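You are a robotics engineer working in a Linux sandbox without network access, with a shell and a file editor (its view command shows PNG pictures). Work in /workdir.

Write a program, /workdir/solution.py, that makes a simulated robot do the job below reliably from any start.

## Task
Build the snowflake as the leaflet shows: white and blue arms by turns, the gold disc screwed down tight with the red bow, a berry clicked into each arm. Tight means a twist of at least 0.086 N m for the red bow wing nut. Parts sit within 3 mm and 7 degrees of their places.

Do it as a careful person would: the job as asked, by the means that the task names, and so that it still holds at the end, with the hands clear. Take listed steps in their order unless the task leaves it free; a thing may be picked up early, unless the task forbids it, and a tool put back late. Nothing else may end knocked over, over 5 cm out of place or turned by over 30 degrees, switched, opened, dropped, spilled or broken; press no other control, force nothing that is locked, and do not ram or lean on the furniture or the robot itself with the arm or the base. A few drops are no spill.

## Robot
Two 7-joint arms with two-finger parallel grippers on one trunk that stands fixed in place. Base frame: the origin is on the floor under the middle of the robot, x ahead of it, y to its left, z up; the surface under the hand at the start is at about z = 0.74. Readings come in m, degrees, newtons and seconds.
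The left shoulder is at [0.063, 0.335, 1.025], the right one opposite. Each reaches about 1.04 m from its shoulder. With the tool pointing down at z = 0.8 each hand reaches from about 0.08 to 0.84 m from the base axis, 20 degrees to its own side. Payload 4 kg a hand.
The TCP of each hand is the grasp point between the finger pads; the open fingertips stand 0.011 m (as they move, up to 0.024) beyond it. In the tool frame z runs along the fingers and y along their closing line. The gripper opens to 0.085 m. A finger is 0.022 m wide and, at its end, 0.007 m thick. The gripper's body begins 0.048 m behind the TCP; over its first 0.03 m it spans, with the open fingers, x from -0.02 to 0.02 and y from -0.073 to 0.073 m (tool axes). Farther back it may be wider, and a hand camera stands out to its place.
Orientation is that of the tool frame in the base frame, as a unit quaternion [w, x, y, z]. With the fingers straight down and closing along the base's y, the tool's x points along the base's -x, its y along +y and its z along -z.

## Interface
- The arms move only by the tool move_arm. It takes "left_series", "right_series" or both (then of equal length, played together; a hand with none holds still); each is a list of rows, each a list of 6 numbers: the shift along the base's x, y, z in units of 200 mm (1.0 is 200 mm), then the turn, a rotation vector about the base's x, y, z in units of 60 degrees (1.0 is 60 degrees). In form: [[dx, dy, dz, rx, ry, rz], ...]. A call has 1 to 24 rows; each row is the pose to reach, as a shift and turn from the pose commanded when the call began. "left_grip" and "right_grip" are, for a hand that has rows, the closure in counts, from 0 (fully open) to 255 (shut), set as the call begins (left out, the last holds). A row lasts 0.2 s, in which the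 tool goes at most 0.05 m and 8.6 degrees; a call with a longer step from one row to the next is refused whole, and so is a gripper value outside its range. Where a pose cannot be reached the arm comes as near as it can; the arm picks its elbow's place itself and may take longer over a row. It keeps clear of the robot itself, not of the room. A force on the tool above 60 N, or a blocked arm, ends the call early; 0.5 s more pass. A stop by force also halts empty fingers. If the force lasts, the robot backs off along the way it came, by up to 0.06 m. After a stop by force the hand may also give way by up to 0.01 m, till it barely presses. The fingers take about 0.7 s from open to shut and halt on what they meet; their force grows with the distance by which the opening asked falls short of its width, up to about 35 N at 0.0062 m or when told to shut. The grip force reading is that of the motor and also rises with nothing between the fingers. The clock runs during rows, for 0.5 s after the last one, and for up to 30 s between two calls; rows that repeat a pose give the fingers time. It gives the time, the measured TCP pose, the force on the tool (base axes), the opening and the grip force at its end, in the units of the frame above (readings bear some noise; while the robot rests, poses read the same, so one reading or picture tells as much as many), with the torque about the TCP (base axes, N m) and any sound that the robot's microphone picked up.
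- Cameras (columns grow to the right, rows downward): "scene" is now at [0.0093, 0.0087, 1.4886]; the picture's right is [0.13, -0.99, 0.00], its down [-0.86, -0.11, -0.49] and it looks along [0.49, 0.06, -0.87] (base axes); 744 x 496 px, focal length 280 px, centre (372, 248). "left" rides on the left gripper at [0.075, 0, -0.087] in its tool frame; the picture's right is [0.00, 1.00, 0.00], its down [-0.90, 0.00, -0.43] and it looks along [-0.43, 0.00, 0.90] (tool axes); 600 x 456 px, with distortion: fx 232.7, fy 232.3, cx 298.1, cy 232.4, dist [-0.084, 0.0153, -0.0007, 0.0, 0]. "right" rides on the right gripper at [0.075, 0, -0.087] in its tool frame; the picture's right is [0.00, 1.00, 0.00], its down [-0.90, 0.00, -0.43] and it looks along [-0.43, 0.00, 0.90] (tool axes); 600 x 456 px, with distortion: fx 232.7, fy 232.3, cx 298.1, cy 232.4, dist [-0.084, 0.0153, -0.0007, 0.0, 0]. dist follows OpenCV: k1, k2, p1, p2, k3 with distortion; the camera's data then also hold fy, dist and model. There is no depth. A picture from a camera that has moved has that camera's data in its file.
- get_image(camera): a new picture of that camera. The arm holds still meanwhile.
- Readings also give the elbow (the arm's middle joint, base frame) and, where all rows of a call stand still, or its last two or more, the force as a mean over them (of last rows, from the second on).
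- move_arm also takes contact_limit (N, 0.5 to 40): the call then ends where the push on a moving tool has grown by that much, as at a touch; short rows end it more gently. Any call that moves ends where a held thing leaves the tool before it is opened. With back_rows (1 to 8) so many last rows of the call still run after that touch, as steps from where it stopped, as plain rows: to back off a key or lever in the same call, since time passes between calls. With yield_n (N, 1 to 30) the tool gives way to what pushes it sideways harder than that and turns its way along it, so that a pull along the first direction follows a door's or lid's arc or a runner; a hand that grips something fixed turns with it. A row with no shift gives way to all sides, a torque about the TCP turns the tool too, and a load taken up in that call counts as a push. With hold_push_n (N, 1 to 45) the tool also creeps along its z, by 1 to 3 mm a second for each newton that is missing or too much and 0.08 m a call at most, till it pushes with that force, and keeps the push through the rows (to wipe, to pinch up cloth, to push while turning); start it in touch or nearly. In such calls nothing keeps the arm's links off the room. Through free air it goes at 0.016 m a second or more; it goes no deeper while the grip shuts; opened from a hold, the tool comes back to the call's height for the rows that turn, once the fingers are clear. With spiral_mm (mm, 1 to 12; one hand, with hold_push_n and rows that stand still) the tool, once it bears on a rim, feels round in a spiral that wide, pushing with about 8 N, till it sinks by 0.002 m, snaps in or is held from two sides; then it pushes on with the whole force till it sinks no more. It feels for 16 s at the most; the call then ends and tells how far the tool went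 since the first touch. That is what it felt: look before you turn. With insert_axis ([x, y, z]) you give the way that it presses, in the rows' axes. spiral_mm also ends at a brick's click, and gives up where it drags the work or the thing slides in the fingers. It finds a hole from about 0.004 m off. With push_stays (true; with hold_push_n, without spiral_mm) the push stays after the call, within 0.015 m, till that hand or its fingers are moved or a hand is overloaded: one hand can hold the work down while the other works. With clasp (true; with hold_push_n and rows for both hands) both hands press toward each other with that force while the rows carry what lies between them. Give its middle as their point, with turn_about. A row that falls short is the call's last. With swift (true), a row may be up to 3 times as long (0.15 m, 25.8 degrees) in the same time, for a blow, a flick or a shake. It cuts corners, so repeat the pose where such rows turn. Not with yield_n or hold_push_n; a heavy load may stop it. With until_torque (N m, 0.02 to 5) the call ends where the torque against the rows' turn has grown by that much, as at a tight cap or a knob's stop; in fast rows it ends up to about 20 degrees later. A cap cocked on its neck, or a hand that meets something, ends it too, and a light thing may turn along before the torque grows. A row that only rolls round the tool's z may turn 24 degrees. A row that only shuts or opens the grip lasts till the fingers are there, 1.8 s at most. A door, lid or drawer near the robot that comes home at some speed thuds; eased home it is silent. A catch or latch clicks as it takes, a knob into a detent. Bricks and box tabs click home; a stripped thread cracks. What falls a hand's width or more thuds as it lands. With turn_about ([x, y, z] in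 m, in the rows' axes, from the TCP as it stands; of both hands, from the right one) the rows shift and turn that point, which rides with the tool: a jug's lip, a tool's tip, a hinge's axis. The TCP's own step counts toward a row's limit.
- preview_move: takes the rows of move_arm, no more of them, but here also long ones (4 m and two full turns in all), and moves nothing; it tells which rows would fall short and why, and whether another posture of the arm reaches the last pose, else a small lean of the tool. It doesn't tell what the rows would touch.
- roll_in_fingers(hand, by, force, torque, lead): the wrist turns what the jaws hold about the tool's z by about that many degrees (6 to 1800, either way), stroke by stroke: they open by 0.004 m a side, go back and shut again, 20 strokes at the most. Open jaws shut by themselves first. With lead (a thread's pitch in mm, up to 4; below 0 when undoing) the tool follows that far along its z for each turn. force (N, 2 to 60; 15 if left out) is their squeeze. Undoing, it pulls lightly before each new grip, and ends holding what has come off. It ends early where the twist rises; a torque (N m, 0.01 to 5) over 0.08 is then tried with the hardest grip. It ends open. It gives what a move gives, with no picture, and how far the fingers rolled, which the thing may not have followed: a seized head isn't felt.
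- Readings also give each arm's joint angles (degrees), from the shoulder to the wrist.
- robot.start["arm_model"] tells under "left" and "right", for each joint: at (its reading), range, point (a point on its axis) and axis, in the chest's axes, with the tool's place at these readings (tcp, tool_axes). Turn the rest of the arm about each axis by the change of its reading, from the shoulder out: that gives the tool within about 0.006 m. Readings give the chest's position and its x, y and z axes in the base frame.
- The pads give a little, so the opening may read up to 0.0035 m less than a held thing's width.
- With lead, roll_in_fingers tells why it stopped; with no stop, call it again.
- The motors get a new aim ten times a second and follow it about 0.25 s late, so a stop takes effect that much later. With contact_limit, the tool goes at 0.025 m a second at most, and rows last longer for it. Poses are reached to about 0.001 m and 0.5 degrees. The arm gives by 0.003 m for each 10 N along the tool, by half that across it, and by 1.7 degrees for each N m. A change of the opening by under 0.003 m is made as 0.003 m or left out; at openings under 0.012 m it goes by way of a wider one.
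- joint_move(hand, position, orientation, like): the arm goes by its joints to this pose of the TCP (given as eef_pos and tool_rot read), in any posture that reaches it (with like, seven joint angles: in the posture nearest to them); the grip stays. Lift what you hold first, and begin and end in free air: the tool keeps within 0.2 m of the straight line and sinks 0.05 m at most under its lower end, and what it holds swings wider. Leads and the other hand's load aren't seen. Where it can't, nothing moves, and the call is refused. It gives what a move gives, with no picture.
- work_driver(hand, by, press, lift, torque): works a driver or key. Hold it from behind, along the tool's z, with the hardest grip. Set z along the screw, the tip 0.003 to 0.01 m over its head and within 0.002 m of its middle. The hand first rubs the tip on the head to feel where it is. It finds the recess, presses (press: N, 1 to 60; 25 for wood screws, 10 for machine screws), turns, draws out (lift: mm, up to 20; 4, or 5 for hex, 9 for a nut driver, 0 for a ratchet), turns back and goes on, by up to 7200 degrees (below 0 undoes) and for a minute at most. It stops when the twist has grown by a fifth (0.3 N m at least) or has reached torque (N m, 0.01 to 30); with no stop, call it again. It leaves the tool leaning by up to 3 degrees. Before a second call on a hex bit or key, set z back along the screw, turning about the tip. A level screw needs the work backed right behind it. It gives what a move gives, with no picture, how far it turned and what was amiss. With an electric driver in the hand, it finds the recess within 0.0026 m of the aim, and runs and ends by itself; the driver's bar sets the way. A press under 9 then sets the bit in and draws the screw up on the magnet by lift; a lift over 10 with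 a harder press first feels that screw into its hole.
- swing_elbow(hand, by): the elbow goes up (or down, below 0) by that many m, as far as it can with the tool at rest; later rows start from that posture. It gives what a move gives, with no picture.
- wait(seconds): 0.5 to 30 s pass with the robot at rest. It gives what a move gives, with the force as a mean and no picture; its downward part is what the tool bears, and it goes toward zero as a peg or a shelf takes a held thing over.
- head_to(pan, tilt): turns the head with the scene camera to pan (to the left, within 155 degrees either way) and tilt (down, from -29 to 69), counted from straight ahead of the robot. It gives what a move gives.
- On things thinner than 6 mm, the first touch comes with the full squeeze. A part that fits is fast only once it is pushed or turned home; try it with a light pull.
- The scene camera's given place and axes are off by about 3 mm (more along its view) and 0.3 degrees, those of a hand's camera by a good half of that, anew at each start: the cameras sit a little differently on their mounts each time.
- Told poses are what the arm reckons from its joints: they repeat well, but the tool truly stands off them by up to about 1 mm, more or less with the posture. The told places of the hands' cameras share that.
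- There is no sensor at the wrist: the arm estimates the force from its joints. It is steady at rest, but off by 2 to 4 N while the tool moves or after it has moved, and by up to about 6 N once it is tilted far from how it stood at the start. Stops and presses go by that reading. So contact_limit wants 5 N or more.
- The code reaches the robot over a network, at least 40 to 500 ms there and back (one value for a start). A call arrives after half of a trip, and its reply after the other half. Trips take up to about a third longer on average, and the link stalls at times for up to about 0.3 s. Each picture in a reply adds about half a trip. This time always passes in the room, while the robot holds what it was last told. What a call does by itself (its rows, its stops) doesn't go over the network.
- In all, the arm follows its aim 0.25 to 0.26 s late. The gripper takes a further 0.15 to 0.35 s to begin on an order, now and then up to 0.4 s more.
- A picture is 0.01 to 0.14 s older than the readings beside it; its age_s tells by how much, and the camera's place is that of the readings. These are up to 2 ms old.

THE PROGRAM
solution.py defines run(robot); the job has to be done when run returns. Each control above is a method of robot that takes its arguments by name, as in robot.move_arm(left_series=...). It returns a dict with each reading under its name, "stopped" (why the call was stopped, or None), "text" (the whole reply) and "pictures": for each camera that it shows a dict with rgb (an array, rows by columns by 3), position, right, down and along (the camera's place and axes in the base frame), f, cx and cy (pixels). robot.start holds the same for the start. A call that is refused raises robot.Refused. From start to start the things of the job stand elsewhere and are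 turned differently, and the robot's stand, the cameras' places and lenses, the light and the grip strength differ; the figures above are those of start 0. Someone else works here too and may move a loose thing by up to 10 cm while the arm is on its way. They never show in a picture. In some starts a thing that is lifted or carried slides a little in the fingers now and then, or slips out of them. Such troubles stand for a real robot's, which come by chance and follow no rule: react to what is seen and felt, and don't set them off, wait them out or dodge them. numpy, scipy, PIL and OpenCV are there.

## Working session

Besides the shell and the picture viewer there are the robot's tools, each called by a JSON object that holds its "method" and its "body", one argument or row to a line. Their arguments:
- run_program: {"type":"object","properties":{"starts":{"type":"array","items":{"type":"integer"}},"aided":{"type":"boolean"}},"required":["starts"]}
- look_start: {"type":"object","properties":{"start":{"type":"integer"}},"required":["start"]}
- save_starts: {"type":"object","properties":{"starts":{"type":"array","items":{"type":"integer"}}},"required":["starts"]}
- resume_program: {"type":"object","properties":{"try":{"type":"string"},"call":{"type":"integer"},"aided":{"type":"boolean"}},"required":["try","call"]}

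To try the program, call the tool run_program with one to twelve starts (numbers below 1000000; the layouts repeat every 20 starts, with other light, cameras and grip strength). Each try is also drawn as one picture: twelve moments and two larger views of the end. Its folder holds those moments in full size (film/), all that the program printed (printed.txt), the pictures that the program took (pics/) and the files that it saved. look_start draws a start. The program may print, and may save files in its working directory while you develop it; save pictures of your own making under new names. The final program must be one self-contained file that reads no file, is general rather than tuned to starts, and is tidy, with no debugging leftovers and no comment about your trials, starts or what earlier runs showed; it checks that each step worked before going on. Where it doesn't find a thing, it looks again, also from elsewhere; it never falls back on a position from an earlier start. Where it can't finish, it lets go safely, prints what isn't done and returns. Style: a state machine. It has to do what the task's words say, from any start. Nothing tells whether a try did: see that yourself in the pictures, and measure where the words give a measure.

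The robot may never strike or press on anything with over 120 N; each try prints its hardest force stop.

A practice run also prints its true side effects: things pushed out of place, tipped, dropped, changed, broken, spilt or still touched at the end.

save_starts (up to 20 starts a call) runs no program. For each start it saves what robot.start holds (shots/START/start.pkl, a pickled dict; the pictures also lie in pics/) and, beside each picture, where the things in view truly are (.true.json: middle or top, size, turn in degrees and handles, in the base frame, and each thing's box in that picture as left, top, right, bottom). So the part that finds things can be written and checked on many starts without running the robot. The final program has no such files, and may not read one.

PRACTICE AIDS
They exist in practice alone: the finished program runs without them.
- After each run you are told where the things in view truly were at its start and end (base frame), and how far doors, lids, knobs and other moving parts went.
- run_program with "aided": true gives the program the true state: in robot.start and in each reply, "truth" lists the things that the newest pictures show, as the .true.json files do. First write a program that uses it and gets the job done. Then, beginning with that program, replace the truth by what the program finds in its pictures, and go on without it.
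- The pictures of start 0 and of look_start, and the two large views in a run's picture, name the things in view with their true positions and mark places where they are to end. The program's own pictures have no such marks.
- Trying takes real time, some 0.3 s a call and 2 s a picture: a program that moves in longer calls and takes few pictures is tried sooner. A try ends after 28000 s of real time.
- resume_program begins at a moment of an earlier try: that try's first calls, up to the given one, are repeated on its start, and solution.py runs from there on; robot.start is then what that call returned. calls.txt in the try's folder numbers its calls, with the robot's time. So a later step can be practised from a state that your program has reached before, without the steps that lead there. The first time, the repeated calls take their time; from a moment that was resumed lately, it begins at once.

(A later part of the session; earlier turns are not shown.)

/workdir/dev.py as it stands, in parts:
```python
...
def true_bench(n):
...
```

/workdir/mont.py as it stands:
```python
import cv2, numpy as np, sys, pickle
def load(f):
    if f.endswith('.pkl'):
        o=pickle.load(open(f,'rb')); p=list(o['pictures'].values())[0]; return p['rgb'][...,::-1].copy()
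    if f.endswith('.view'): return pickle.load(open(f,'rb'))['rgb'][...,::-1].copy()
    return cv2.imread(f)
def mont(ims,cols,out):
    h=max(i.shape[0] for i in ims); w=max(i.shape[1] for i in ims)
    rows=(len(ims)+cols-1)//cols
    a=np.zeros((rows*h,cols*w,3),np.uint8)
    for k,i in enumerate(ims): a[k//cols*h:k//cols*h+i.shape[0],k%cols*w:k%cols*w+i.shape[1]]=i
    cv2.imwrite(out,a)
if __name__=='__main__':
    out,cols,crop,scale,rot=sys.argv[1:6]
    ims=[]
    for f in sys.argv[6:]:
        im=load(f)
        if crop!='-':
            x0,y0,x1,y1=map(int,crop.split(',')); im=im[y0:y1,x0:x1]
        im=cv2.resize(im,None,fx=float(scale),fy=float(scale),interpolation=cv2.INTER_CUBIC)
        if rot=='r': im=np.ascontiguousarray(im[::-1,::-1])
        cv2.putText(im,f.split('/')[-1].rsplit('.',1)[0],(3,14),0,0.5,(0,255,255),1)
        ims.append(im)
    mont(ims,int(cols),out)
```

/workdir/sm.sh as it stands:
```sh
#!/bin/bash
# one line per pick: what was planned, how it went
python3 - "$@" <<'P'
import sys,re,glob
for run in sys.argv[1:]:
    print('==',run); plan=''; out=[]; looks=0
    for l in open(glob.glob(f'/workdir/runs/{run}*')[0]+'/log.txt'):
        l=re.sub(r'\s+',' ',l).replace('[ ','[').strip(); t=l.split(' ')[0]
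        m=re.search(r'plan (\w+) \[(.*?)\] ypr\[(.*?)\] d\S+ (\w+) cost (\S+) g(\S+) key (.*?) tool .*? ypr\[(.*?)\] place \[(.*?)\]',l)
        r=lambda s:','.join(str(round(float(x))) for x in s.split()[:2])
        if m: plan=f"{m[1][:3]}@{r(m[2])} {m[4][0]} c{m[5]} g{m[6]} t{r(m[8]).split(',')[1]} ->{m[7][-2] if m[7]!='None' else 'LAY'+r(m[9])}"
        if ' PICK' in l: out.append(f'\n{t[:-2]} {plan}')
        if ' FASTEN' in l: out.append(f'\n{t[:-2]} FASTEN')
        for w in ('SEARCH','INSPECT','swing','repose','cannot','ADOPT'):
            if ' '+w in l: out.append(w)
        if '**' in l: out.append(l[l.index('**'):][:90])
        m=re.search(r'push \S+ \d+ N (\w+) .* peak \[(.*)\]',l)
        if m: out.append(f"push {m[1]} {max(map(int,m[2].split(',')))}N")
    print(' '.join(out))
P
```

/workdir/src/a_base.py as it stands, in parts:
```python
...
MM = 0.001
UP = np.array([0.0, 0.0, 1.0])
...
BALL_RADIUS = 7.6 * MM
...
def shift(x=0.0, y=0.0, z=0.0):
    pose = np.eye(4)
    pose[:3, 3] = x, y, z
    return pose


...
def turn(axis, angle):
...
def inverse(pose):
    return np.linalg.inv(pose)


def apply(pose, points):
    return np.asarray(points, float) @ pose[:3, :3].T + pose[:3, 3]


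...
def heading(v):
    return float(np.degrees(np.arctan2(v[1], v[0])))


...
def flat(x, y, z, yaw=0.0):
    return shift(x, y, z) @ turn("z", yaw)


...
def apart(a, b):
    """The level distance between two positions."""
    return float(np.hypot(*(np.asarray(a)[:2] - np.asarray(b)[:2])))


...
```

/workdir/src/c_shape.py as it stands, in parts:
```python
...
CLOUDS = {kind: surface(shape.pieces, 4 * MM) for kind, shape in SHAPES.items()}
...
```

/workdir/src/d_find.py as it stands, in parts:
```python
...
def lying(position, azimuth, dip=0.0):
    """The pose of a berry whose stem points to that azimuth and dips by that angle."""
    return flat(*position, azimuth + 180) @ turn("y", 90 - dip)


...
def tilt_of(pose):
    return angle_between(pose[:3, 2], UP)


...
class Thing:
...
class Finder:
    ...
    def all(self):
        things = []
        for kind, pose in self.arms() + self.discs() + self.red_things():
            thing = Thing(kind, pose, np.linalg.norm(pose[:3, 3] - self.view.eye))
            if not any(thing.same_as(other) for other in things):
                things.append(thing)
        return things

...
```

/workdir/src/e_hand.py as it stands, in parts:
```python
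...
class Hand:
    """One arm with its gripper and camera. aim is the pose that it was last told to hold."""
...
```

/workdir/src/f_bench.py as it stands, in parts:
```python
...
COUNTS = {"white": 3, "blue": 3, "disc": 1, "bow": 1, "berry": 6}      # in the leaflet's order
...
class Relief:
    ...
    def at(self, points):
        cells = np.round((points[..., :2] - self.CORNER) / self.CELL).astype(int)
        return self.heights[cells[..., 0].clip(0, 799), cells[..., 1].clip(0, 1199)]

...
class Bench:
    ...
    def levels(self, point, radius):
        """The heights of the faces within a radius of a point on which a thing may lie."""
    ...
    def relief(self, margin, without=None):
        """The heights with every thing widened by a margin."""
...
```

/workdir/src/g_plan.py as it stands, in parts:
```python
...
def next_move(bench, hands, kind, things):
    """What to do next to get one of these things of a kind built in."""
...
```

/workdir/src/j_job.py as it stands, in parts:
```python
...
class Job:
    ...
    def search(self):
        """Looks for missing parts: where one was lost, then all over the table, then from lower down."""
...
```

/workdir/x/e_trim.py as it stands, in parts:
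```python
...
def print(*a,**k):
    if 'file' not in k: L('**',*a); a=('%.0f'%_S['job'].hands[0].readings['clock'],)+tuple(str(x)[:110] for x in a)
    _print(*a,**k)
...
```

```bash
cd /workdir && ./sm.sh 038 | cut -c1-150; python3 x/jud.py 038; grep -n "ALIGN" runs/038_start138/log.txt; grep -n "sight ('arm'" runs/038_start138/log.txt | tail -20 | cut -c1-150
```

```text
== 038
swing cannot swing 
88 whi@487,322 l c1.3 g1.0 t7 ->0 
114 whi@458,116 l c3.5 g2.0 t0 ->4 
150 whi@457,-285 r c1.5 g1.0 t0 ->2 swing 
180 blu@457,185 r c0.3 g0.0 t0 ->3 
216 blu@446,-206 r c1.5 g1.0 t0 ->1 
244 blu@399,-383 r c3.3 g1.8 t0 ->5 
270 dis@579,-239 r c0.2 g0.0 t0 ->0 
300 bow@593,-421 r c1.3 g1.0 t-8 ->0 
329 FASTEN 
524 ber@578,246 l c0.2 g0.0 t0 ->0 push True 10N 
556 ber@578,156 l c0.2 g0.0 t0 ->1 push True 11N 
585 ber@608,347 l c2.7 g0.0 t-55 ->2 push False 10N ADOPT 
610 FASTEN push True 6N 
640 ber@525,166 l c0.4 g0.0 t0 ->LAY494,185 
678 ber@494,185 r c1.3 g0.0 t-55 ->3 push False 12N ADOPT 
703 FASTEN push True 8N 
739 ber@662,210 l c3.3 g1.8 t0 ->LAY529,220 swing 
778 ber@528,221 l c1.9 g0.0 t-55 ->5 push False 10N ADOPT 
812 FASTEN swing push True 6N 
843 ber@617,179 l c17.8 g0.0 t0 ->LAY529,220 swing 
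877 ber@529,223 l c1.9 g0.0 t-55 ->4 push True 10N INSPECT swing INSPECT ** The snowflake is built.
138 hub [1. 0.] -1.0 y [ 0.3 -0.3 -0.8 -0.8 -0.1  0.1] yaw [ 0.  0. -1. -1.  0. -1.] max arm 1.5 berry 1.8 | abs arm 3.1 berry 3.4
[ 0.  -0.3 -0.5] [0.9 0.4 0.5]
699: 908.0 ALIGN call 723 cpu 71
705: 916.4 ALIGN call 727 cpu 71
759: 945.7 ALIGN call 751 cpu 75
771: 958.8 ALIGN call 761 cpu 75
714: 930.0    sight ('arm', 2) [-1.1 -1.   0.2] ypr[-1.2  0.1 -0.1] m 0.95 seen 0.67
719: 936.3    sight ('arm', 2) [-1.  -0.7  0.1] ypr[-0.5  0.  -0.3] m 0.97 seen 0.67
726: 938.7    sight ('arm', 0) [ 0.3 -0.2  0.8] ypr[-0.1 -0.  -0.3] m 0.96 seen 0.76
728: 938.7    sight ('arm', 4) [0.9 0.5 0.5] ypr[0.  0.1 0.2] m 0.97 seen 0.73
730: 938.7    sight ('arm', 2) [-1.4 -0.9  0.2] ypr[-0.7 -0.1 -0.2] m 0.98 seen 0.71
732: 938.7    sight ('arm', 3) [-1.4 -1.   0. ] ypr[-1.2 -0.1  0.5] m 0.96 seen 0.62
734: 938.7    sight ('arm', 1) [-1.1 -1.5  0.2] ypr[-1.7 -0.5 -0.4] m 0.97 seen 0.73
736: 938.7    sight ('arm', 5) [-0.6 -1.7  0.3] ypr[-2.7  0.1  0. ] m 0.96 seen 0.78
764: 952.5    sight ('arm', 1) [-1.1 -1.1  0.3] ypr[-1.4  0.2 -0.1] m 0.98 seen 0.67
769: 958.8    sight ('arm', 1) [-0.9 -0.2 -0.1] ypr[ 0.1 -0.1  0.1] m 0.93 seen 0.69
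775: 962.1    sight ('arm', 5) [ 0.3 -1.5  0.4] ypr[-2.5  0.6  0.3] m 0.93 seen 0.62
780: 971.0    sight ('arm', 5) [0.5 0.8 0.2] ypr[0.9 0.6 0.2] m 0.90 seen 0.61
785: 979.7    sight ('arm', 5) [0.4 0.8 0.4] ypr[0.2 0.5 0.1] m 0.90 seen 0.57
790: 986.0    sight ('arm', 5) [0.4 0.2 0.5] ypr[-1.   0.5  0.2] m 0.90 seen 0.60
797: 988.4    sight ('arm', 0) [ 0.3 -0.3  0.8] ypr[-0.1 -0.2 -0.1] m 0.96 seen 0.76
799: 988.4    sight ('arm', 4) [0.9 0.5 0.6] ypr[-0.   0.1  0.1] m 0.98 seen 0.73
801: 988.4    sight ('arm', 2) [-1.3 -0.9  0.1] ypr[-0.7 -0.2 -0.3] m 0.96 seen 0.73
803: 988.4    sight ('arm', 3) [-1.3 -1.   0. ] ypr[-1.3  0.1  0.1] m 0.99 seen 0.61
805: 988.4    sight ('arm', 1) [-1.1 -0.8  0.4] ypr[-0.2 -0.3 -0.2] m 0.95 seen 0.72
807: 988.4    sight ('arm', 5) [-0.3 -0.3  0.3] ypr[-1.   0.2 -0.2] m 0.96 seen 0.74
```

View /workdir/runs/038_start138/film.png

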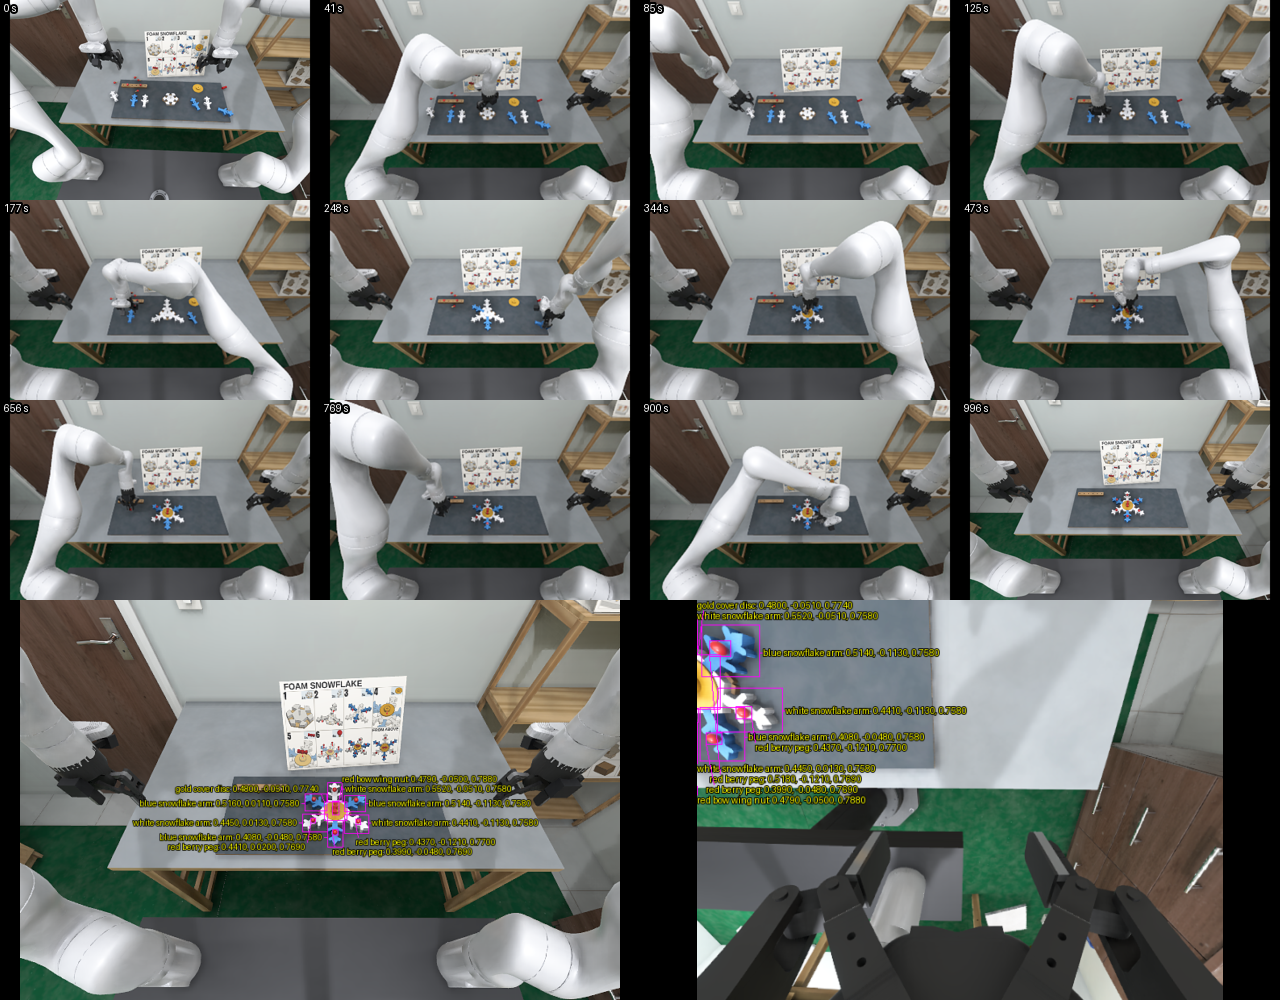

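```bash
cd /workdir && cat > x/cov2.py <<'EOF'
import sys; sys.path.insert(0,'/workdir')
from dev import *
from multiprocessing import Pool
import re
class R: pass
LEAF={}
for f in sorted(glob.glob('/workdir/runs/0[23]*/bench.pkl')):
    n=int(re.search(r'start(\d+)',f)[1])%20
    b,l=pickle.load(open(f,'rb'))
    if l is not None: LEAF[n]=l
def trial(seed,ret=False):
    rng=np.random.default_rng(seed); n=seed%20
    st=pickle.load(open(f'/workdir/shots/{n}/start.pkl','rb'))
    hands=[Hand(R(),k,dict(st)) for k in ('left','right')]
    for h in hands: h.aim=h.parking
    B=true_bench(n); B.leaflet=LEAF.get(n,B.leaflet); B.leaflet_doubt=MM
    t=B.loose[seed//20%len(B.loose)]; kind=t.kind; B.loose.remove(t)
    rel=B.relief(CLEAR*MM)
    for _ in range(3000):
        a=rng.uniform(0,2*np.pi); r=rng.uniform(.03,.1); p=t.position+[r*np.cos(a),r*np.sin(a),0]; p[2]=0; yaw=rng.uniform(0,360)
        lv=B.levels(p,0)[0]
        P={'berry':lying(p+UP*(lv+BALL_RADIUS),yaw,rng.choice([0,17])),'bow':flat(p[0],p[1],lv+.007,yaw)@turn('x',90*(tilt_of(t.pose)>45))@shift(z=-.007),'disc':flat(p[0],p[1],lv,yaw)}.get(kind,flat(p[0],p[1],lv+.018,yaw))
        if np.all(abs(rel.at(apply(P,CLOUDS[kind]))-lv)<MM) and apart(p,B.hub[:3,3])>.14: break
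    else: return seed,kind,0,0,P,P
    t.pose=P
    for k in COUNTS:
        homes=list(B.homes(k).items()); keep=rng.integers(len(homes))
        for i,(key,p) in enumerate(homes):
            if k!=kind or i!=keep: B.built[key]=Thing(k,p)
        B.loose=[x for x in B.loose if x.kind!=k]
        if k==kind: break
    B.loose.append(t); t0=time.time()
    if ret: return B,hands,t
    plan=next_move(B,hands,kind,[t])
    return seed,kind,plan.cost,time.time()-t0,inverse(B.board@B.leaflet)@P,inverse(B.hub)@P
CLEAR=5
if __name__=='__main__':
    print(sorted(LEAF))
    seeds=range(int(sys.argv[1]),int(sys.argv[2])) if len(sys.argv)>2 else eval(sys.argv[1])
    with Pool() as p: res=p.map(trial,seeds,1)
    for k in COUNTS:
        r=[a for a in res if a[1]==k]; bad=[a for a in r if not np.isfinite(a[2])]
        if r: print(k,len(bad),'of',len(r),'max cpu %.0f'%max(a[3] for a in r))
        for a in bad: print('   ',a[0],'leaf',(a[4][:2,3]*1e3).round(),'hub',(a[5][:2,3]*1e3).round(),round(heading(-a[5][:3,2] if k=='berry' else a[5][:3,0])))
EOF
time timeout 570 ./py x/cov2.py 0 560
```

```text
[0, 1, 2, 3, 4, 5, 6, 7, 8, 9, 10, 11, 12, 13, 14, 15, 16, 17, 18, 19]
white 0 of 120 max cpu 2
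blue 2 of 120 max cpu 2
    105 leaf [-402. -485.] hub [-162. -433.] 35
    385 leaf [-390. -472.] hub [-149. -422.] 40
disc 0 of 40 max cpu 0
bow 0 of 40 max cpu 17
berry 0 of 240 max cpu 2
real	3m35.840s
user	7m2.415s
sys	0m3.872s
```

{"method": "run_program", "body": {
  "starts": [140,141,142,144,145,146,147,148,149,150,151,152],
  "aided": true
}}

```text
start 140: the program ran to its end; ended at 1596 s after 959 calls; force stops 0; side effects: none; picture: runs/039_start140/film.png
truly, at the start (base frame, m): white snowflake arm middle [0.359, 0.386, 0.749], turned 97.0 degrees; blue snowflake arm middle [0.36, 0.235, 0.758], turned -90.0 degrees; white snowflake arm middle [0.36, 0.165, 0.758], turned -90.0 degrees; blue snowflake arm middle [0.346, -0.116, 0.758], turned -147.0 degrees; white snowflake arm middle [0.359, -0.235, 0.758], turned -90.0 degrees; blue snowflake arm middle [0.318, -0.333, 0.758], turned -173.0 degrees; gold cover disc middle [0.48, -0.19, 0.756], turned -90.0 degrees; red berry peg middle [0.464, 0.376, 0.746], turned 86.0 degrees; red berry peg middle [0.502, 0.276, 0.757], turned 70.0 degrees; red berry peg middle [0.58, 0.321, 0.746], turned -148.0 degrees; red berry peg middle [0.476, -0.054, 0.757], turned -78.0 degrees; red berry peg middle [0.416, -0.079, 0.757], turned 156.0 degrees; red berry peg middle [0.478, 0.175, 0.765], turned -90.0 degrees; red bow wing nut middle [0.501, -0.264, 0.756], turned 73.0 degrees; snowflake hub middle [0.378, 0.0, 0.769], turned -90.0 degrees; snowflake work board middle [0.388, 0.0, 0.751], turned -90.0 degrees
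truly, at the end (base frame, m): white snowflake arm middle [0.339, -0.061, 0.758], turned 148.0 degrees; blue snowflake arm middle [0.415, 0.062, 0.758], turned -31.0 degrees; white snowflake arm middle [0.449, -0.001, 0.758], turned -90.0 degrees; blue snowflake arm middle [0.306, 0.003, 0.758], turned 89.0 degrees; white snowflake arm middle [0.343, 0.063, 0.758], turned 29.0 degrees; blue snowflake arm middle [0.411, -0.062, 0.758], turned -151.0 degrees; gold cover disc middle [0.378, 0.0, 0.774], turned -89.0 degrees; red berry peg middle [0.335, -0.068, 0.769], turned 40.0 degrees; red berry peg middle [0.416, -0.07, 0.77], turned 75.0 degrees; red berry peg middle [0.298, 0.003, 0.769], turned 36.0 degrees; red berry peg middle [0.338, 0.07, 0.769], turned 105.0 degrees; red berry peg middle [0.419, 0.069, 0.769], turned 10.0 degrees; red berry peg middle [0.457, -0.001, 0.769], turned -90.0 degrees; red bow wing nut middle [0.377, 0.0, 0.788], turned -176.0 degrees
446 approach: there is no way to take the berry
931 place: the berry's stem does not find the hole
967 fasten: the berry is not to be seen in its place
980 fasten: the berry is not to be seen in its place
1106 place: the berry's stem does not find the hole
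1123 place: the berry's stem does not find the hole
1593 The snowflake is built.
cpu 148

start 141: the program ran to its end; ended at 1117 s after 899 calls; force stops 0; side effects: none; picture: runs/039_start141/film.png
truly, at the start (base frame, m): white snowflake arm middle [0.606, 0.245, 0.758], turned 49.0 degrees; blue snowflake arm middle [0.559, 0.135, 0.758], turned -90.0 degrees; white snowflake arm middle [0.559, 0.065, 0.758], turned -90.0 degrees; blue snowflake arm middle [0.522, -0.236, 0.758], turned -26.0 degrees; white snowflake arm middle [0.56, -0.335, 0.758], turned -90.0 degrees; blue snowflake arm middle [0.627, -0.472, 0.756], turned -142.0 degrees; gold cover disc middle [0.68, -0.29, 0.756], turned -90.0 degrees; red berry peg middle [0.645, 0.153, 0.757], turned 110.0 degrees; red berry peg middle [0.705, 0.204, 0.757], turned -63.0 degrees; red berry peg middle [0.751, 0.2, 0.746], turned -92.0 degrees; red berry peg middle [0.779, 0.141, 0.746], turned -4.0 degrees; red berry peg middle [0.678, 0.105, 0.765], turned -90.0 degrees; red berry peg middle [0.72, 0.113, 0.757], turned 162.0 degrees; red bow wing nut middle [0.646, -0.379, 0.756], turned 149.0 degrees; snowflake hub middle [0.578, -0.1, 0.769], turned -90.0 degrees; snowflake work board middle [0.588, -0.1, 0.751], turned -90.0 degrees
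truly, at the end (base frame, m): white snowflake arm middle [0.542, -0.038, 0.758], turned 31.0 degrees; blue snowflake arm middle [0.613, -0.164, 0.758], turned -152.0 degrees; white snowflake arm middle [0.541, -0.161, 0.758], turned 148.0 degrees; blue snowflake arm middle [0.506, -0.099, 0.758], turned 89.0 degrees; white snowflake arm middle [0.65, -0.102, 0.758], turned -92.0 degrees; blue snowflake arm middle [0.615, -0.038, 0.758], turned -30.0 degrees; gold cover disc middle [0.579, -0.101, 0.774], turned -92.0 degrees; red berry peg middle [0.497, -0.098, 0.769], turned -97.0 degrees; red berry peg middle [0.537, -0.168, 0.769], turned -56.0 degrees; red berry peg middle [0.617, -0.171, 0.769], turned -105.0 degrees; red berry peg middle [0.538, -0.03, 0.769], turned -168.0 degrees; red berry peg middle [0.62, -0.031, 0.769], turned -90.0 degrees; red berry peg middle [0.659, -0.102, 0.769], turned 153.0 degrees; red bow wing nut middle [0.579, -0.1, 0.788], turned 150.0 degrees
1115 The snowflake is built.
cpu 109

start 142: the program ran to its end; ended at 1432 s after 851 calls; force stops 0; side effects: none; picture: runs/039_start142/film.png
truly, at the start (base frame, m): white snowflake arm middle [0.502, 0.436, 0.754], turned 161.0 degrees; blue snowflake arm middle [0.51, 0.285, 0.758], turned -90.0 degrees; white snowflake arm middle [0.51, 0.215, 0.758], turned -90.0 degrees; blue snowflake arm middle [0.448, -0.117, 0.758], turned 84.0 degrees; white snowflake arm middle [0.509, -0.185, 0.758], turned -90.0 degrees; blue snowflake arm middle [0.562, -0.315, 0.757], turned -24.0 degrees; gold cover disc middle [0.63, -0.14, 0.756], turned -90.0 degrees; red berry peg middle [0.638, 0.451, 0.746], turned -133.0 degrees; red berry peg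 middle [0.717, 0.339, 0.746], turned -147.0 degrees; red berry peg middle [0.693, 0.298, 0.751], turned -10.0 degrees; red berry peg middle [0.58, 0.265, 0.757], turned -96.0 degrees; red berry peg middle [0.628, 0.255, 0.765], turned -90.0 degrees; red berry peg middle [0.737, 0.301, 0.746], turned -6.0 degrees; red bow wing nut middle [0.477, -0.324, 0.752], turned -68.0 degrees; snowflake hub middle [0.528, 0.05, 0.769], turned -90.0 degrees; snowflake work board middle [0.538, 0.05, 0.751], turned -90.0 degrees
truly, at the end (base frame, m): white snowflake arm middle [0.491, 0.113, 0.758], turned 30.0 degrees; blue snowflake arm middle [0.563, -0.012, 0.758], turned -150.0 degrees; white snowflake arm middle [0.6, 0.05, 0.758], turned -90.0 degrees; blue snowflake arm middle [0.563, 0.112, 0.758], turned -29.0 degrees; white snowflake arm middle [0.492, -0.012, 0.758], turned 151.0 degrees; blue snowflake arm middle [0.456, 0.049, 0.758], turned 91.0 degrees; gold cover disc middle [0.528, 0.05, 0.774], turned -97.0 degrees; red berry peg middle [0.567, 0.12, 0.769], turned 98.0 degrees; red berry peg middle [0.487, 0.12, 0.769], turned 125.0 degrees; red berry peg middle [0.568, -0.02, 0.77], turned -165.0 degrees; red berry peg middle [0.447, 0.049, 0.769], turned -76.0 degrees; red berry peg middle [0.608, 0.05, 0.769], turned -91.0 degrees; red berry peg middle [0.488, -0.02, 0.77], turned -65.0 degrees; red bow wing nut middle [0.528, 0.05, 0.788], turned 6.0 degrees
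1429 The snowflake is built.
cpu 101

start 144: the program ran to its end; ended at 1114 s after 760 calls; force stops 0; side effects: none; picture: runs/039_start144/film.png
truly, at the start (base frame, m): white snowflake arm middle [0.396, 0.333, 0.753], turned 119.0 degrees; blue snowflake arm middle [0.359, 0.185, 0.758], turned -90.0 degrees; white snowflake arm middle [0.36, 0.115, 0.758], turned -90.0 degrees; blue snowflake arm middle [0.304, -0.162, 0.758], turned -10.0 degrees; white snowflake arm middle [0.359, -0.285, 0.758], turned -90.0 degrees; blue snowflake arm middle [0.425, -0.387, 0.758], turned -3.0 degrees; gold cover disc middle [0.48, -0.24, 0.756], turned -90.0 degrees; red berry peg middle [0.277, 0.181, 0.757], turned 151.0 degrees; red berry peg middle [0.478, 0.245, 0.765], turned -90.0 degrees; red berry peg middle [0.552, 0.243, 0.747], turned -172.0 degrees; red berry peg middle [0.478, 0.185, 0.765], turned -90.0 degrees; red berry peg middle [0.434, 0.2, 0.757], turned 65.0 degrees; red berry peg middle [0.478, 0.125, 0.765], turned -90.0 degrees; red bow wing nut middle [0.318, -0.407, 0.756], turned -75.0 degrees; snowflake leaflet middle [0.663, -0.013, 0.873], turned -93.0 degrees; snowflake hub middle [0.378, -0.05, 0.769], turned -90.0 degrees
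truly, at the end (base frame, m): white snowflake arm middle [0.45, -0.049, 0.758], turned -89.0 degrees; blue snowflake arm middle [0.413, -0.113, 0.758], turned -151.0 degrees; white snowflake arm middle [0.343, 0.013, 0.758], turned 30.0 degrees; blue snowflake arm middle [0.414, 0.013, 0.758], turned -29.0 degrees; white snowflake arm middle [0.342, -0.111, 0.758], turned 149.0 degrees; blue snowflake arm middle [0.307, -0.05, 0.758], turned 91.0 degrees; gold cover disc middle [0.379, -0.05, 0.774], turned -89.0 degrees; red berry peg middle [0.298, -0.05, 0.769], turned 64.0 degrees; red berry peg middle [0.338, 0.02, 0.769], turned -93.0 degrees; red berry peg middle [0.418, -0.12, 0.77], turned -166.0 degrees; red berry peg middle [0.418, 0.02, 0.769], turned -91.0 degrees; red berry peg middle [0.338, -0.118, 0.769], turned 69.0 degrees; red berry peg middle [0.459, -0.049, 0.769], turned -91.0 degrees; red bow wing nut middle [0.379, -0.05, 0.788], turned 6.0 degrees
193 place: the left hand fell short: stopped in row 7 (left hand): the held thing left the tool; the commanded pos
1112 The snowflake is built.
cpu 86

start 145: the program ran to its end; ended at 1099 s after 875 calls; force stops 0; side effects: none; picture: runs/039_start145/film.png
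truly, at the start (base frame, m): white snowflake arm middle [0.276, 0.385, 0.758], turned -80.0 degrees; blue snowflake arm middle [0.359, 0.285, 0.758], turned -90.0 degrees; white snowflake arm middle [0.359, 0.215, 0.758], turned -90.0 degrees; blue snowflake arm middle [0.31, -0.068, 0.758], turned -54.0 degrees; white snowflake arm middle [0.36, -0.185, 0.758], turned -90.0 degrees; blue snowflake arm middle [0.279, -0.306, 0.758], turned 39.0 degrees; gold cover disc middle [0.48, -0.14, 0.756], turned -90.0 degrees; red berry peg middle [0.353, 0.431, 0.748], turned 43.0 degrees; red berry peg middle [0.53, 0.304, 0.757], turned -75.0 degrees; red berry peg middle [0.56, 0.329, 0.746], turned -162.0 degrees; red berry peg middle [0.515, 0.262, 0.757], turned 43.0 degrees; red berry peg middle [0.478, 0.255, 0.765], turned -90.0 degrees; red berry peg middle [0.478, 0.225, 0.765], turned -90.0 degrees; red bow wing nut middle [0.389, -0.318, 0.753], turned -150.0 degrees; snowflake hub middle [0.378, 0.05, 0.769], turned -90.0 degrees; snowflake work board middle [0.388, 0.05, 0.751], turned -90.0 degrees
truly, at the end (base frame, m): white snowflake arm middle [0.342, -0.012, 0.758], turned 150.0 degrees; blue snowflake arm middle [0.414, -0.011, 0.758], turned -150.0 degrees; white snowflake arm middle [0.343, 0.113, 0.758], turned 30.0 degrees; blue snowflake arm middle [0.415, 0.113, 0.758], turned -31.0 degrees; white snowflake arm middle [0.45, 0.052, 0.758], turned -88.0 degrees; blue snowflake arm middle [0.305, 0.051, 0.758], turned 89.0 degrees; gold cover disc middle [0.379, 0.051, 0.774], turned -88.0 degrees; red berry peg middle [0.297, 0.051, 0.77], turned -124.0 degrees; red berry peg middle [0.338, -0.019, 0.77], turned -166.0 degrees; red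 berry peg middle [0.339, 0.12, 0.769], turned -137.0 degrees; red berry peg middle [0.419, -0.019, 0.769], turned -70.0 degrees; red berry peg middle [0.458, 0.052, 0.769], turned -86.0 degrees; red berry peg middle [0.419, 0.12, 0.769], turned -89.0 degrees; red bow wing nut middle [0.378, 0.051, 0.788], turned -70.0 degrees
307 approach: there is no way to take the blue arm
317 approach: there is no way to take the blue arm
707 pick: the fingers did not close on the berry
1098 The snowflake is built.
cpu 107

start 146: the program ran to its end; ended at 1302 s after 835 calls; force stops 0; side effects: none; picture: runs/039_start146/film.png
truly, at the start (base frame, m): white snowflake arm middle [0.492, 0.204, 0.758], turned 27.0 degrees; blue snowflake arm middle [0.46, 0.085, 0.758], turned -90.0 degrees; white snowflake arm middle [0.459, 0.015, 0.758], turned -90.0 degrees; blue snowflake arm middle [0.477, -0.283, 0.758], turned -84.0 degrees; white snowflake arm middle [0.459, -0.385, 0.758], turned -90.0 degrees; blue snowflake arm middle [0.364, -0.472, 0.758], turned 8.0 degrees; gold cover disc middle [0.58, -0.34, 0.756], turned -90.0 degrees; red berry peg middle [0.403, 0.195, 0.757], turned -158.0 degrees; red berry peg middle [0.666, 0.144, 0.746], turned 104.0 degrees; red berry peg middle [0.606, 0.138, 0.757], turned -139.0 degrees; red berry peg middle [0.578, 0.085, 0.765], turned -90.0 degrees; red berry peg middle [0.544, 0.085, 0.757], turned -176.0 degrees; red berry peg middle [0.481, -0.23, 0.757], turned -171.0 degrees; red bow wing nut middle [0.474, -0.46, 0.756], turned 129.0 degrees; snowflake hub middle [0.478, -0.15, 0.769], turned -90.0 degrees; snowflake work board middle [0.488, -0.15, 0.751], turned -90.0 degrees
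truly, at the end (base frame, m): white snowflake arm middle [0.444, -0.087, 0.758], turned 29.0 degrees; blue snowflake arm middle [0.512, -0.215, 0.758], turned -153.0 degrees; white snowflake arm middle [0.44, -0.213, 0.758], turned 148.0 degrees; blue snowflake arm middle [0.515, -0.088, 0.758], turned -30.0 degrees; white snowflake arm middle [0.551, -0.152, 0.758], turned -91.0 degrees; blue snowflake arm middle [0.407, -0.149, 0.758], turned 89.0 degrees; gold cover disc middle [0.479, -0.151, 0.774], turned -90.0 degrees; red berry peg middle [0.519, -0.081, 0.77], turned 5.0 degrees; red berry peg middle [0.435, -0.22, 0.77], turned 166.0 degrees; red berry peg middle [0.516, -0.222, 0.769], turned 164.0 degrees; red berry peg middle [0.559, -0.152, 0.769], turned -90.0 degrees; red berry peg middle [0.398, -0.149, 0.769], turned 45.0 degrees; red berry peg middle [0.44, -0.08, 0.77], turned -6.0 degrees; red bow wing nut middle [0.479, -0.15, 0.788], turned -31.0 degrees; snowflake hub middle [0.479, -0.15, 0.769], turned -92.0 degrees; snowflake work board middle [0.488, -0.15, 0.751], turned -90.0 degrees
1300 The snowflake is built.
cpu 98

start 147: the program ran to its end; ended at 1061 s after 812 calls; force stops 0; side effects: none; picture: runs/039_start147/film.png
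truly, at the start (base frame, m): white snowflake arm middle [0.53, 0.337, 0.754], turned -170.0 degrees; blue snowflake arm middle [0.493, 0.197, 0.758], turned 115.0 degrees; white snowflake arm middle [0.46, 0.115, 0.758], turned -90.0 degrees; blue snowflake arm middle [0.475, -0.184, 0.758], turned 105.0 degrees; white snowflake arm middle [0.459, -0.285, 0.758], turned -90.0 degrees; blue snowflake arm middle [0.51, -0.388, 0.758], turned 8.0 degrees; gold cover disc middle [0.58, -0.24, 0.756], turned -90.0 degrees; red berry peg middle [0.389, 0.149, 0.757], turned 171.0 degrees; red berry peg middle [0.649, 0.252, 0.746], turned 152.0 degrees; red berry peg middle [0.619, 0.223, 0.757], turned 151.0 degrees; red berry peg middle [0.669, 0.182, 0.746], turned -60.0 degrees; red berry peg middle [0.62, 0.175, 0.757], turned -90.0 degrees; red berry peg middle [0.578, 0.125, 0.765], turned -90.0 degrees; red bow wing nut middle [0.395, -0.362, 0.756], turned -5.0 degrees; snowflake hub middle [0.478, -0.05, 0.769], turned -90.0 degrees; snowflake work board middle [0.488, -0.05, 0.751], turned -90.0 degrees
truly, at the end (base frame, m): white snowflake arm middle [0.441, 0.013, 0.758], turned 30.0 degrees; blue snowflake arm middle [0.513, 0.012, 0.758], turned -30.0 degrees; white snowflake arm middle [0.55, -0.051, 0.758], turned -91.0 degrees; blue snowflake arm middle [0.405, -0.05, 0.758], turned 89.0 degrees; white snowflake arm middle [0.44, -0.113, 0.758], turned 148.0 degrees; blue snowflake arm middle [0.513, -0.113, 0.758], turned -151.0 degrees; gold cover disc middle [0.478, -0.051, 0.774], turned -88.0 degrees; red berry peg middle [0.437, 0.02, 0.77], turned -35.0 degrees; red berry peg middle [0.397, -0.05, 0.77], turned -45.0 degrees; red berry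 peg middle [0.435, -0.12, 0.77], turned 144.0 degrees; red berry peg middle [0.517, 0.019, 0.769], turned -144.0 degrees; red berry peg middle [0.517, -0.12, 0.77], turned -176.0 degrees; red bow wing nut middle [0.477, -0.051, 0.788], turned 156.0 degrees
1060 The snowflake is built.
cpu 103

start 148: the program ran to its end; ended at 1004 s after 750 calls; force stops 0; side effects: none; picture: runs/039_start148/film.png
truly, at the start (base frame, m): white snowflake arm middle [0.555, 0.319, 0.757], turned -20.0 degrees; blue snowflake arm middle [0.509, 0.185, 0.758], turned -90.0 degrees; white snowflake arm middle [0.509, 0.115, 0.758], turned -90.0 degrees; blue snowflake arm middle [0.446, -0.168, 0.758], turned -127.0 degrees; white snowflake arm middle [0.482, -0.285, 0.758], turned 150.0 degrees; blue snowflake arm middle [0.444, -0.418, 0.756], turned -6.0 degrees; gold cover disc middle [0.63, -0.24, 0.756], turned -90.0 degrees; red berry peg middle [0.433, 0.275, 0.757], turned -3.0 degrees; red berry peg middle [0.668, 0.227, 0.757], turned -53.0 degrees; red berry peg middle [0.628, 0.215, 0.765], turned -90.0 degrees; red berry peg middle [0.658, 0.162, 0.757], turned -161.0 degrees; red berry peg middle [0.628, 0.155, 0.765], turned -90.0 degrees; red berry peg middle [0.628, 0.125, 0.765], turned -90.0 degrees; red bow wing nut middle [0.618, -0.311, 0.756], turned -136.0 degrees; snowflake hub middle [0.528, -0.05, 0.769], turned -90.0 degrees; snowflake work board middle [0.538, -0.05, 0.751], turned -90.0 degrees
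truly, at the end (base frame, m): white snowflake arm middle [0.6, -0.051, 0.758], turned -90.0 degrees; blue snowflake arm middle [0.564, 0.013, 0.758], turned -28.0 degrees; white snowflake arm middle [0.492, -0.112, 0.758], turned 150.0 degrees; blue snowflake arm middle [0.456, -0.049, 0.758], turned 89.0 degrees; white snowflake arm middle [0.493, 0.013, 0.758], turned 29.0 degrees; blue snowflake arm middle [0.565, -0.114, 0.758], turned -151.0 degrees; gold cover disc middle [0.529, -0.051, 0.774], turned -90.0 degrees; red berry peg middle [0.569, -0.122, 0.769], turned 155.0 degrees; red berry peg middle [0.488, -0.12, 0.77], turned 76.0 degrees; red berry peg middle [0.568, 0.021, 0.769], turned -87.0 degrees; red berry peg middle [0.609, -0.051, 0.77], turned -75.0 degrees; red berry peg middle [0.448, -0.049, 0.769], turned -92.0 degrees; red berry peg middle [0.489, 0.021, 0.769], turned -90.0 degrees; red bow wing nut middle [0.529, -0.05, 0.788], turned -38.0 degrees
307 pick: the left hand fell short: stopped in row 1 (left hand): the held thing left the tool; the commanded pose
1003 The snowflake is built.
cpu 76

start 149: the program ran to its end; ended at 952 s after 775 calls; force stops 0; side effects: none; picture: runs/039_start149/film.png
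truly, at the start (base frame, m): white snowflake arm middle [0.316, 0.39, 0.753], turned -169.0 degrees; blue snowflake arm middle [0.359, 0.235, 0.758], turned -90.0 degrees; white snowflake arm middle [0.36, 0.165, 0.758], turned -90.0 degrees; blue snowflake arm middle [0.341, -0.15, 0.758], turned 128.0 degrees; white snowflake arm middle [0.359, -0.235, 0.758], turned -90.0 degrees; blue snowflake arm middle [0.448, -0.36, 0.758], turned 68.0 degrees; gold cover disc middle [0.468, -0.191, 0.756], turned 119.0 degrees; red berry peg middle [0.263, 0.116, 0.757], turned 44.0 degrees; red berry peg middle [0.478, 0.295, 0.765], turned -90.0 degrees; red berry peg middle [0.478, 0.265, 0.765], turned -90.0 degrees; red berry peg middle [0.48, -0.054, 0.757], turned -100.0 degrees; red berry peg middle [0.518, 0.243, 0.757], turned 9.0 degrees; red berry peg middle [0.435, 0.241, 0.757], turned 64.0 degrees; red bow wing nut middle [0.278, -0.31, 0.756], turned -66.0 degrees; snowflake leaflet middle [0.663, 0.032, 0.873], turned -90.0 degrees; snowflake hub middle [0.378, 0.0, 0.769], turned -90.0 degrees
truly, at the end (base frame, m): white snowflake arm middle [0.344, 0.062, 0.758], turned 29.0 degrees; blue snowflake arm middle [0.412, -0.063, 0.758], turned -151.0 degrees; white snowflake arm middle [0.451, -0.001, 0.758], turned -89.0 degrees; blue snowflake arm middle [0.415, 0.061, 0.758], turned -31.0 degrees; white snowflake arm middle [0.341, -0.062, 0.758], turned 149.0 degrees; blue snowflake arm middle [0.306, 0.001, 0.758], turned 89.0 degrees; gold cover disc middle [0.378, -0.001, 0.774], turned 118.0 degrees; red berry peg middle [0.336, -0.069, 0.769], turned 84.0 degrees; red berry peg middle [0.42, 0.068, 0.769], turned -91.0 degrees; red berry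 peg middle [0.459, -0.001, 0.769], turned -91.0 degrees; red berry peg middle [0.34, 0.069, 0.769], turned 114.0 degrees; red berry peg middle [0.416, -0.071, 0.769], turned -71.0 degrees; red berry peg middle [0.298, 0.001, 0.769], turned 66.0 degrees; red bow wing nut middle [0.378, -0.001, 0.788], turned -89.0 degrees
950 The snowflake is built.
cpu 99

start 150: the program ran to its end; ended at 1417 s after 911 calls; force stops 0; side effects: none; picture: runs/039_start150/film.png
truly, at the start (base frame, m): white snowflake arm middle [0.321, 0.278, 0.758], turned 4.0 degrees; blue snowflake arm middle [0.453, 0.184, 0.758], turned -81.0 degrees; white snowflake arm middle [0.409, 0.115, 0.758], turned -90.0 degrees; blue snowflake arm middle [0.372, -0.17, 0.758], turned 176.0 degrees; white snowflake arm middle [0.342, -0.288, 0.758], turned 83.0 degrees; blue snowflake arm middle [0.484, -0.33, 0.758], turned 98.0 degrees; gold cover disc middle [0.53, -0.24, 0.756], turned -90.0 degrees; red berry peg middle [0.562, 0.334, 0.746], turned -176.0 degrees; red berry peg middle [0.605, 0.248, 0.747], turned 69.0 degrees; red berry peg middle [0.565, 0.246, 0.757], turned -60.0 degrees; red berry peg middle [0.579, 0.184, 0.757], turned -93.0 degrees; red berry peg middle [0.513, -0.11, 0.757], turned 46.0 degrees; red berry peg middle [0.528, 0.125, 0.765], turned -90.0 degrees; red bow wing nut middle [0.54, -0.424, 0.752], turned -74.0 degrees; snowflake hub middle [0.428, -0.05, 0.769], turned -90.0 degrees; snowflake work board middle [0.438, -0.05, 0.751], turned -90.0 degrees
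truly, at the end (base frame, m): white snowflake arm middle [0.391, -0.112, 0.758], turned 148.0 degrees; blue snowflake arm middle [0.465, 0.011, 0.758], turned -31.0 degrees; white snowflake arm middle [0.395, 0.012, 0.758], turned 29.0 degrees; blue snowflake arm middle [0.464, -0.113, 0.758], turned -150.0 degrees; white snowflake arm middle [0.5, -0.051, 0.758], turned -91.0 degrees; blue snowflake arm middle [0.357, -0.049, 0.758], turned 89.0 degrees; gold cover disc middle [0.429, -0.051, 0.774], turned -91.0 degrees; red berry peg middle [0.349, -0.049, 0.769], turned -74.0 degrees; red berry peg middle [0.386, -0.12, 0.769], turned 46.0 degrees; red berry peg middle [0.391, 0.02, 0.769], turned 16.0 degrees; red berry peg middle [0.47, 0.018, 0.769], turned -33.0 degrees; red berry peg middle [0.509, -0.051, 0.769], turned -89.0 degrees; red bow wing nut middle [0.429, -0.051, 0.788], turned 163.0 degrees
478 pick: the right hand fell short: stopped in row 4 (right hand): the held thing left the tool; the commanded po
1415 Not done: 1 x berry not built in.
cpu 156

start 151: the program ran to its end; ended at 1358 s after 950 calls; force stops 0; side effects: none; picture: runs/039_start151/film.png
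truly, at the start (base frame, m): white snowflake arm middle [0.455, 0.196, 0.758], turned 161.0 degrees; blue snowflake arm middle [0.509, 0.085, 0.758], turned -90.0 degrees; white snowflake arm middle [0.509, 0.015, 0.758], turned -90.0 degrees; blue snowflake arm middle [0.492, -0.263, 0.758], turned -35.0 degrees; white snowflake arm middle [0.51, -0.385, 0.758], turned -90.0 degrees; blue snowflake arm middle [0.609, -0.454, 0.758], turned -158.0 degrees; gold cover disc middle [0.63, -0.34, 0.756], turned -90.0 degrees; red berry peg middle [0.572, 0.15, 0.757], turned -13.0 degrees; red berry peg middle [0.664, 0.134, 0.757], turned 86.0 degrees; red berry peg middle [0.728, 0.119, 0.746], turned -38.0 degrees; red berry peg middle [0.615, -0.196, 0.757], turned 100.0 degrees; red berry peg middle [0.715, 0.095, 0.746], turned 12.0 degrees; red berry peg middle [0.663, 0.078, 0.757], turned -166.0 degrees; red bow wing nut middle [0.472, -0.527, 0.747], turned 177.0 degrees; snowflake hub middle [0.528, -0.15, 0.769], turned -90.0 degrees; snowflake work board middle [0.538, -0.15, 0.751], turned -90.0 degrees
truly, at the end (base frame, m): white snowflake arm middle [0.493, -0.087, 0.758], turned 29.0 degrees; blue snowflake arm middle [0.564, -0.088, 0.758], turned -30.0 degrees; white snowflake arm middle [0.491, -0.213, 0.758], turned 150.0 degrees; blue snowflake arm middle [0.455, -0.15, 0.758], turned 89.0 degrees; white snowflake arm middle [0.599, -0.151, 0.758], turned -91.0 degrees; blue snowflake arm middle [0.564, -0.214, 0.758], turned -151.0 degrees; gold cover disc middle [0.528, -0.151, 0.774], turned -87.0 degrees; red berry peg middle [0.488, -0.08, 0.769], turned -92.0 degrees; red berry peg middle [0.487, -0.221, 0.769], turned 163.0 degrees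; red berry peg middle [0.608, -0.151, 0.77], turned -75.0 degrees; red berry peg middle [0.568, -0.221, 0.769], turned 85.0 degrees; red berry peg middle [0.447, -0.15, 0.769], turned 165.0 degrees; red bow wing nut middle [0.528, -0.15, 0.788], turned 163.0 degrees; snowflake hub middle [0.528, -0.15, 0.769], turned -90.0 degrees; snowflake work board middle [0.538, -0.15, 0.751], turned -90.0 degrees
739 place: the berry's stem does not find the hole
1357 The snowflake is built.
cpu 130

start 152: the program ran to its end; ended at 1256 s after 965 calls; force stops 0; side effects: none; picture: runs/039_start152/film.png
truly, at the start (base frame, m): white snowflake arm middle [0.359, 0.268, 0.756], turned -81.0 degrees; blue snowflake arm middle [0.409, 0.135, 0.758], turned -90.0 degrees; white snowflake arm middle [0.409, 0.065, 0.758], turned -90.0 degrees; blue snowflake arm middle [0.358, -0.235, 0.758], turned -103.0 degrees; white snowflake arm middle [0.41, -0.335, 0.758], turned -90.0 degrees; blue snowflake arm middle [0.509, -0.448, 0.758], turned 8.0 degrees; gold cover disc middle [0.53, -0.29, 0.756], turned -90.0 degrees; red berry peg middle [0.333, 0.07, 0.757], turned -132.0 degrees; red berry peg middle [0.585, 0.185, 0.757], turned -51.0 degrees; red berry peg middle [0.528, 0.165, 0.765], turned -90.0 degrees; red berry peg middle [0.48, 0.139, 0.757], turned -158.0 degrees; red berry peg middle [0.566, 0.145, 0.757], turned 136.0 degrees; red berry peg middle [0.528, 0.075, 0.765], turned -90.0 degrees; red bow wing nut middle [0.404, -0.475, 0.747], turned -22.0 degrees; snowflake hub middle [0.428, -0.1, 0.769], turned -90.0 degrees; snowflake work board middle [0.438, -0.1, 0.751], turned -90.0 degrees
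truly, at the end (base frame, m): white snowflake arm middle [0.392, -0.039, 0.758], turned 30.0 degrees; blue snowflake arm middle [0.356, -0.101, 0.758], turned 90.0 degrees; white snowflake arm middle [0.501, -0.099, 0.758], turned -90.0 degrees; blue snowflake arm middle [0.462, -0.037, 0.758], turned -28.0 degrees; white snowflake arm middle [0.393, -0.164, 0.758], turned 152.0 degrees; blue snowflake arm middle [0.464, -0.163, 0.758], turned -150.0 degrees; gold cover disc middle [0.428, -0.101, 0.774], turned -88.0 degrees; red berry peg middle [0.348, -0.1, 0.77], turned -75.0 degrees; red berry peg middle [0.468, -0.171, 0.769], turned 25.0 degrees; red berry peg middle [0.466, -0.03, 0.769], turned -87.0 degrees; red berry peg middle [0.387, -0.031, 0.769], turned 77.0 degrees; red berry peg middle [0.389, -0.171, 0.769], turned -134.0 degrees; red berry peg middle [0.509, -0.099, 0.769], turned -89.0 degrees; red bow wing nut middle [0.428, -0.1, 0.788], turned 11.0 degrees; snowflake hub middle [0.428, -0.1, 0.769], turned -89.0 degrees; snowflake work board middle [0.438, -0.1, 0.751], turned -90.0 degrees
1255 The snowflake is built.
cpu 147
```

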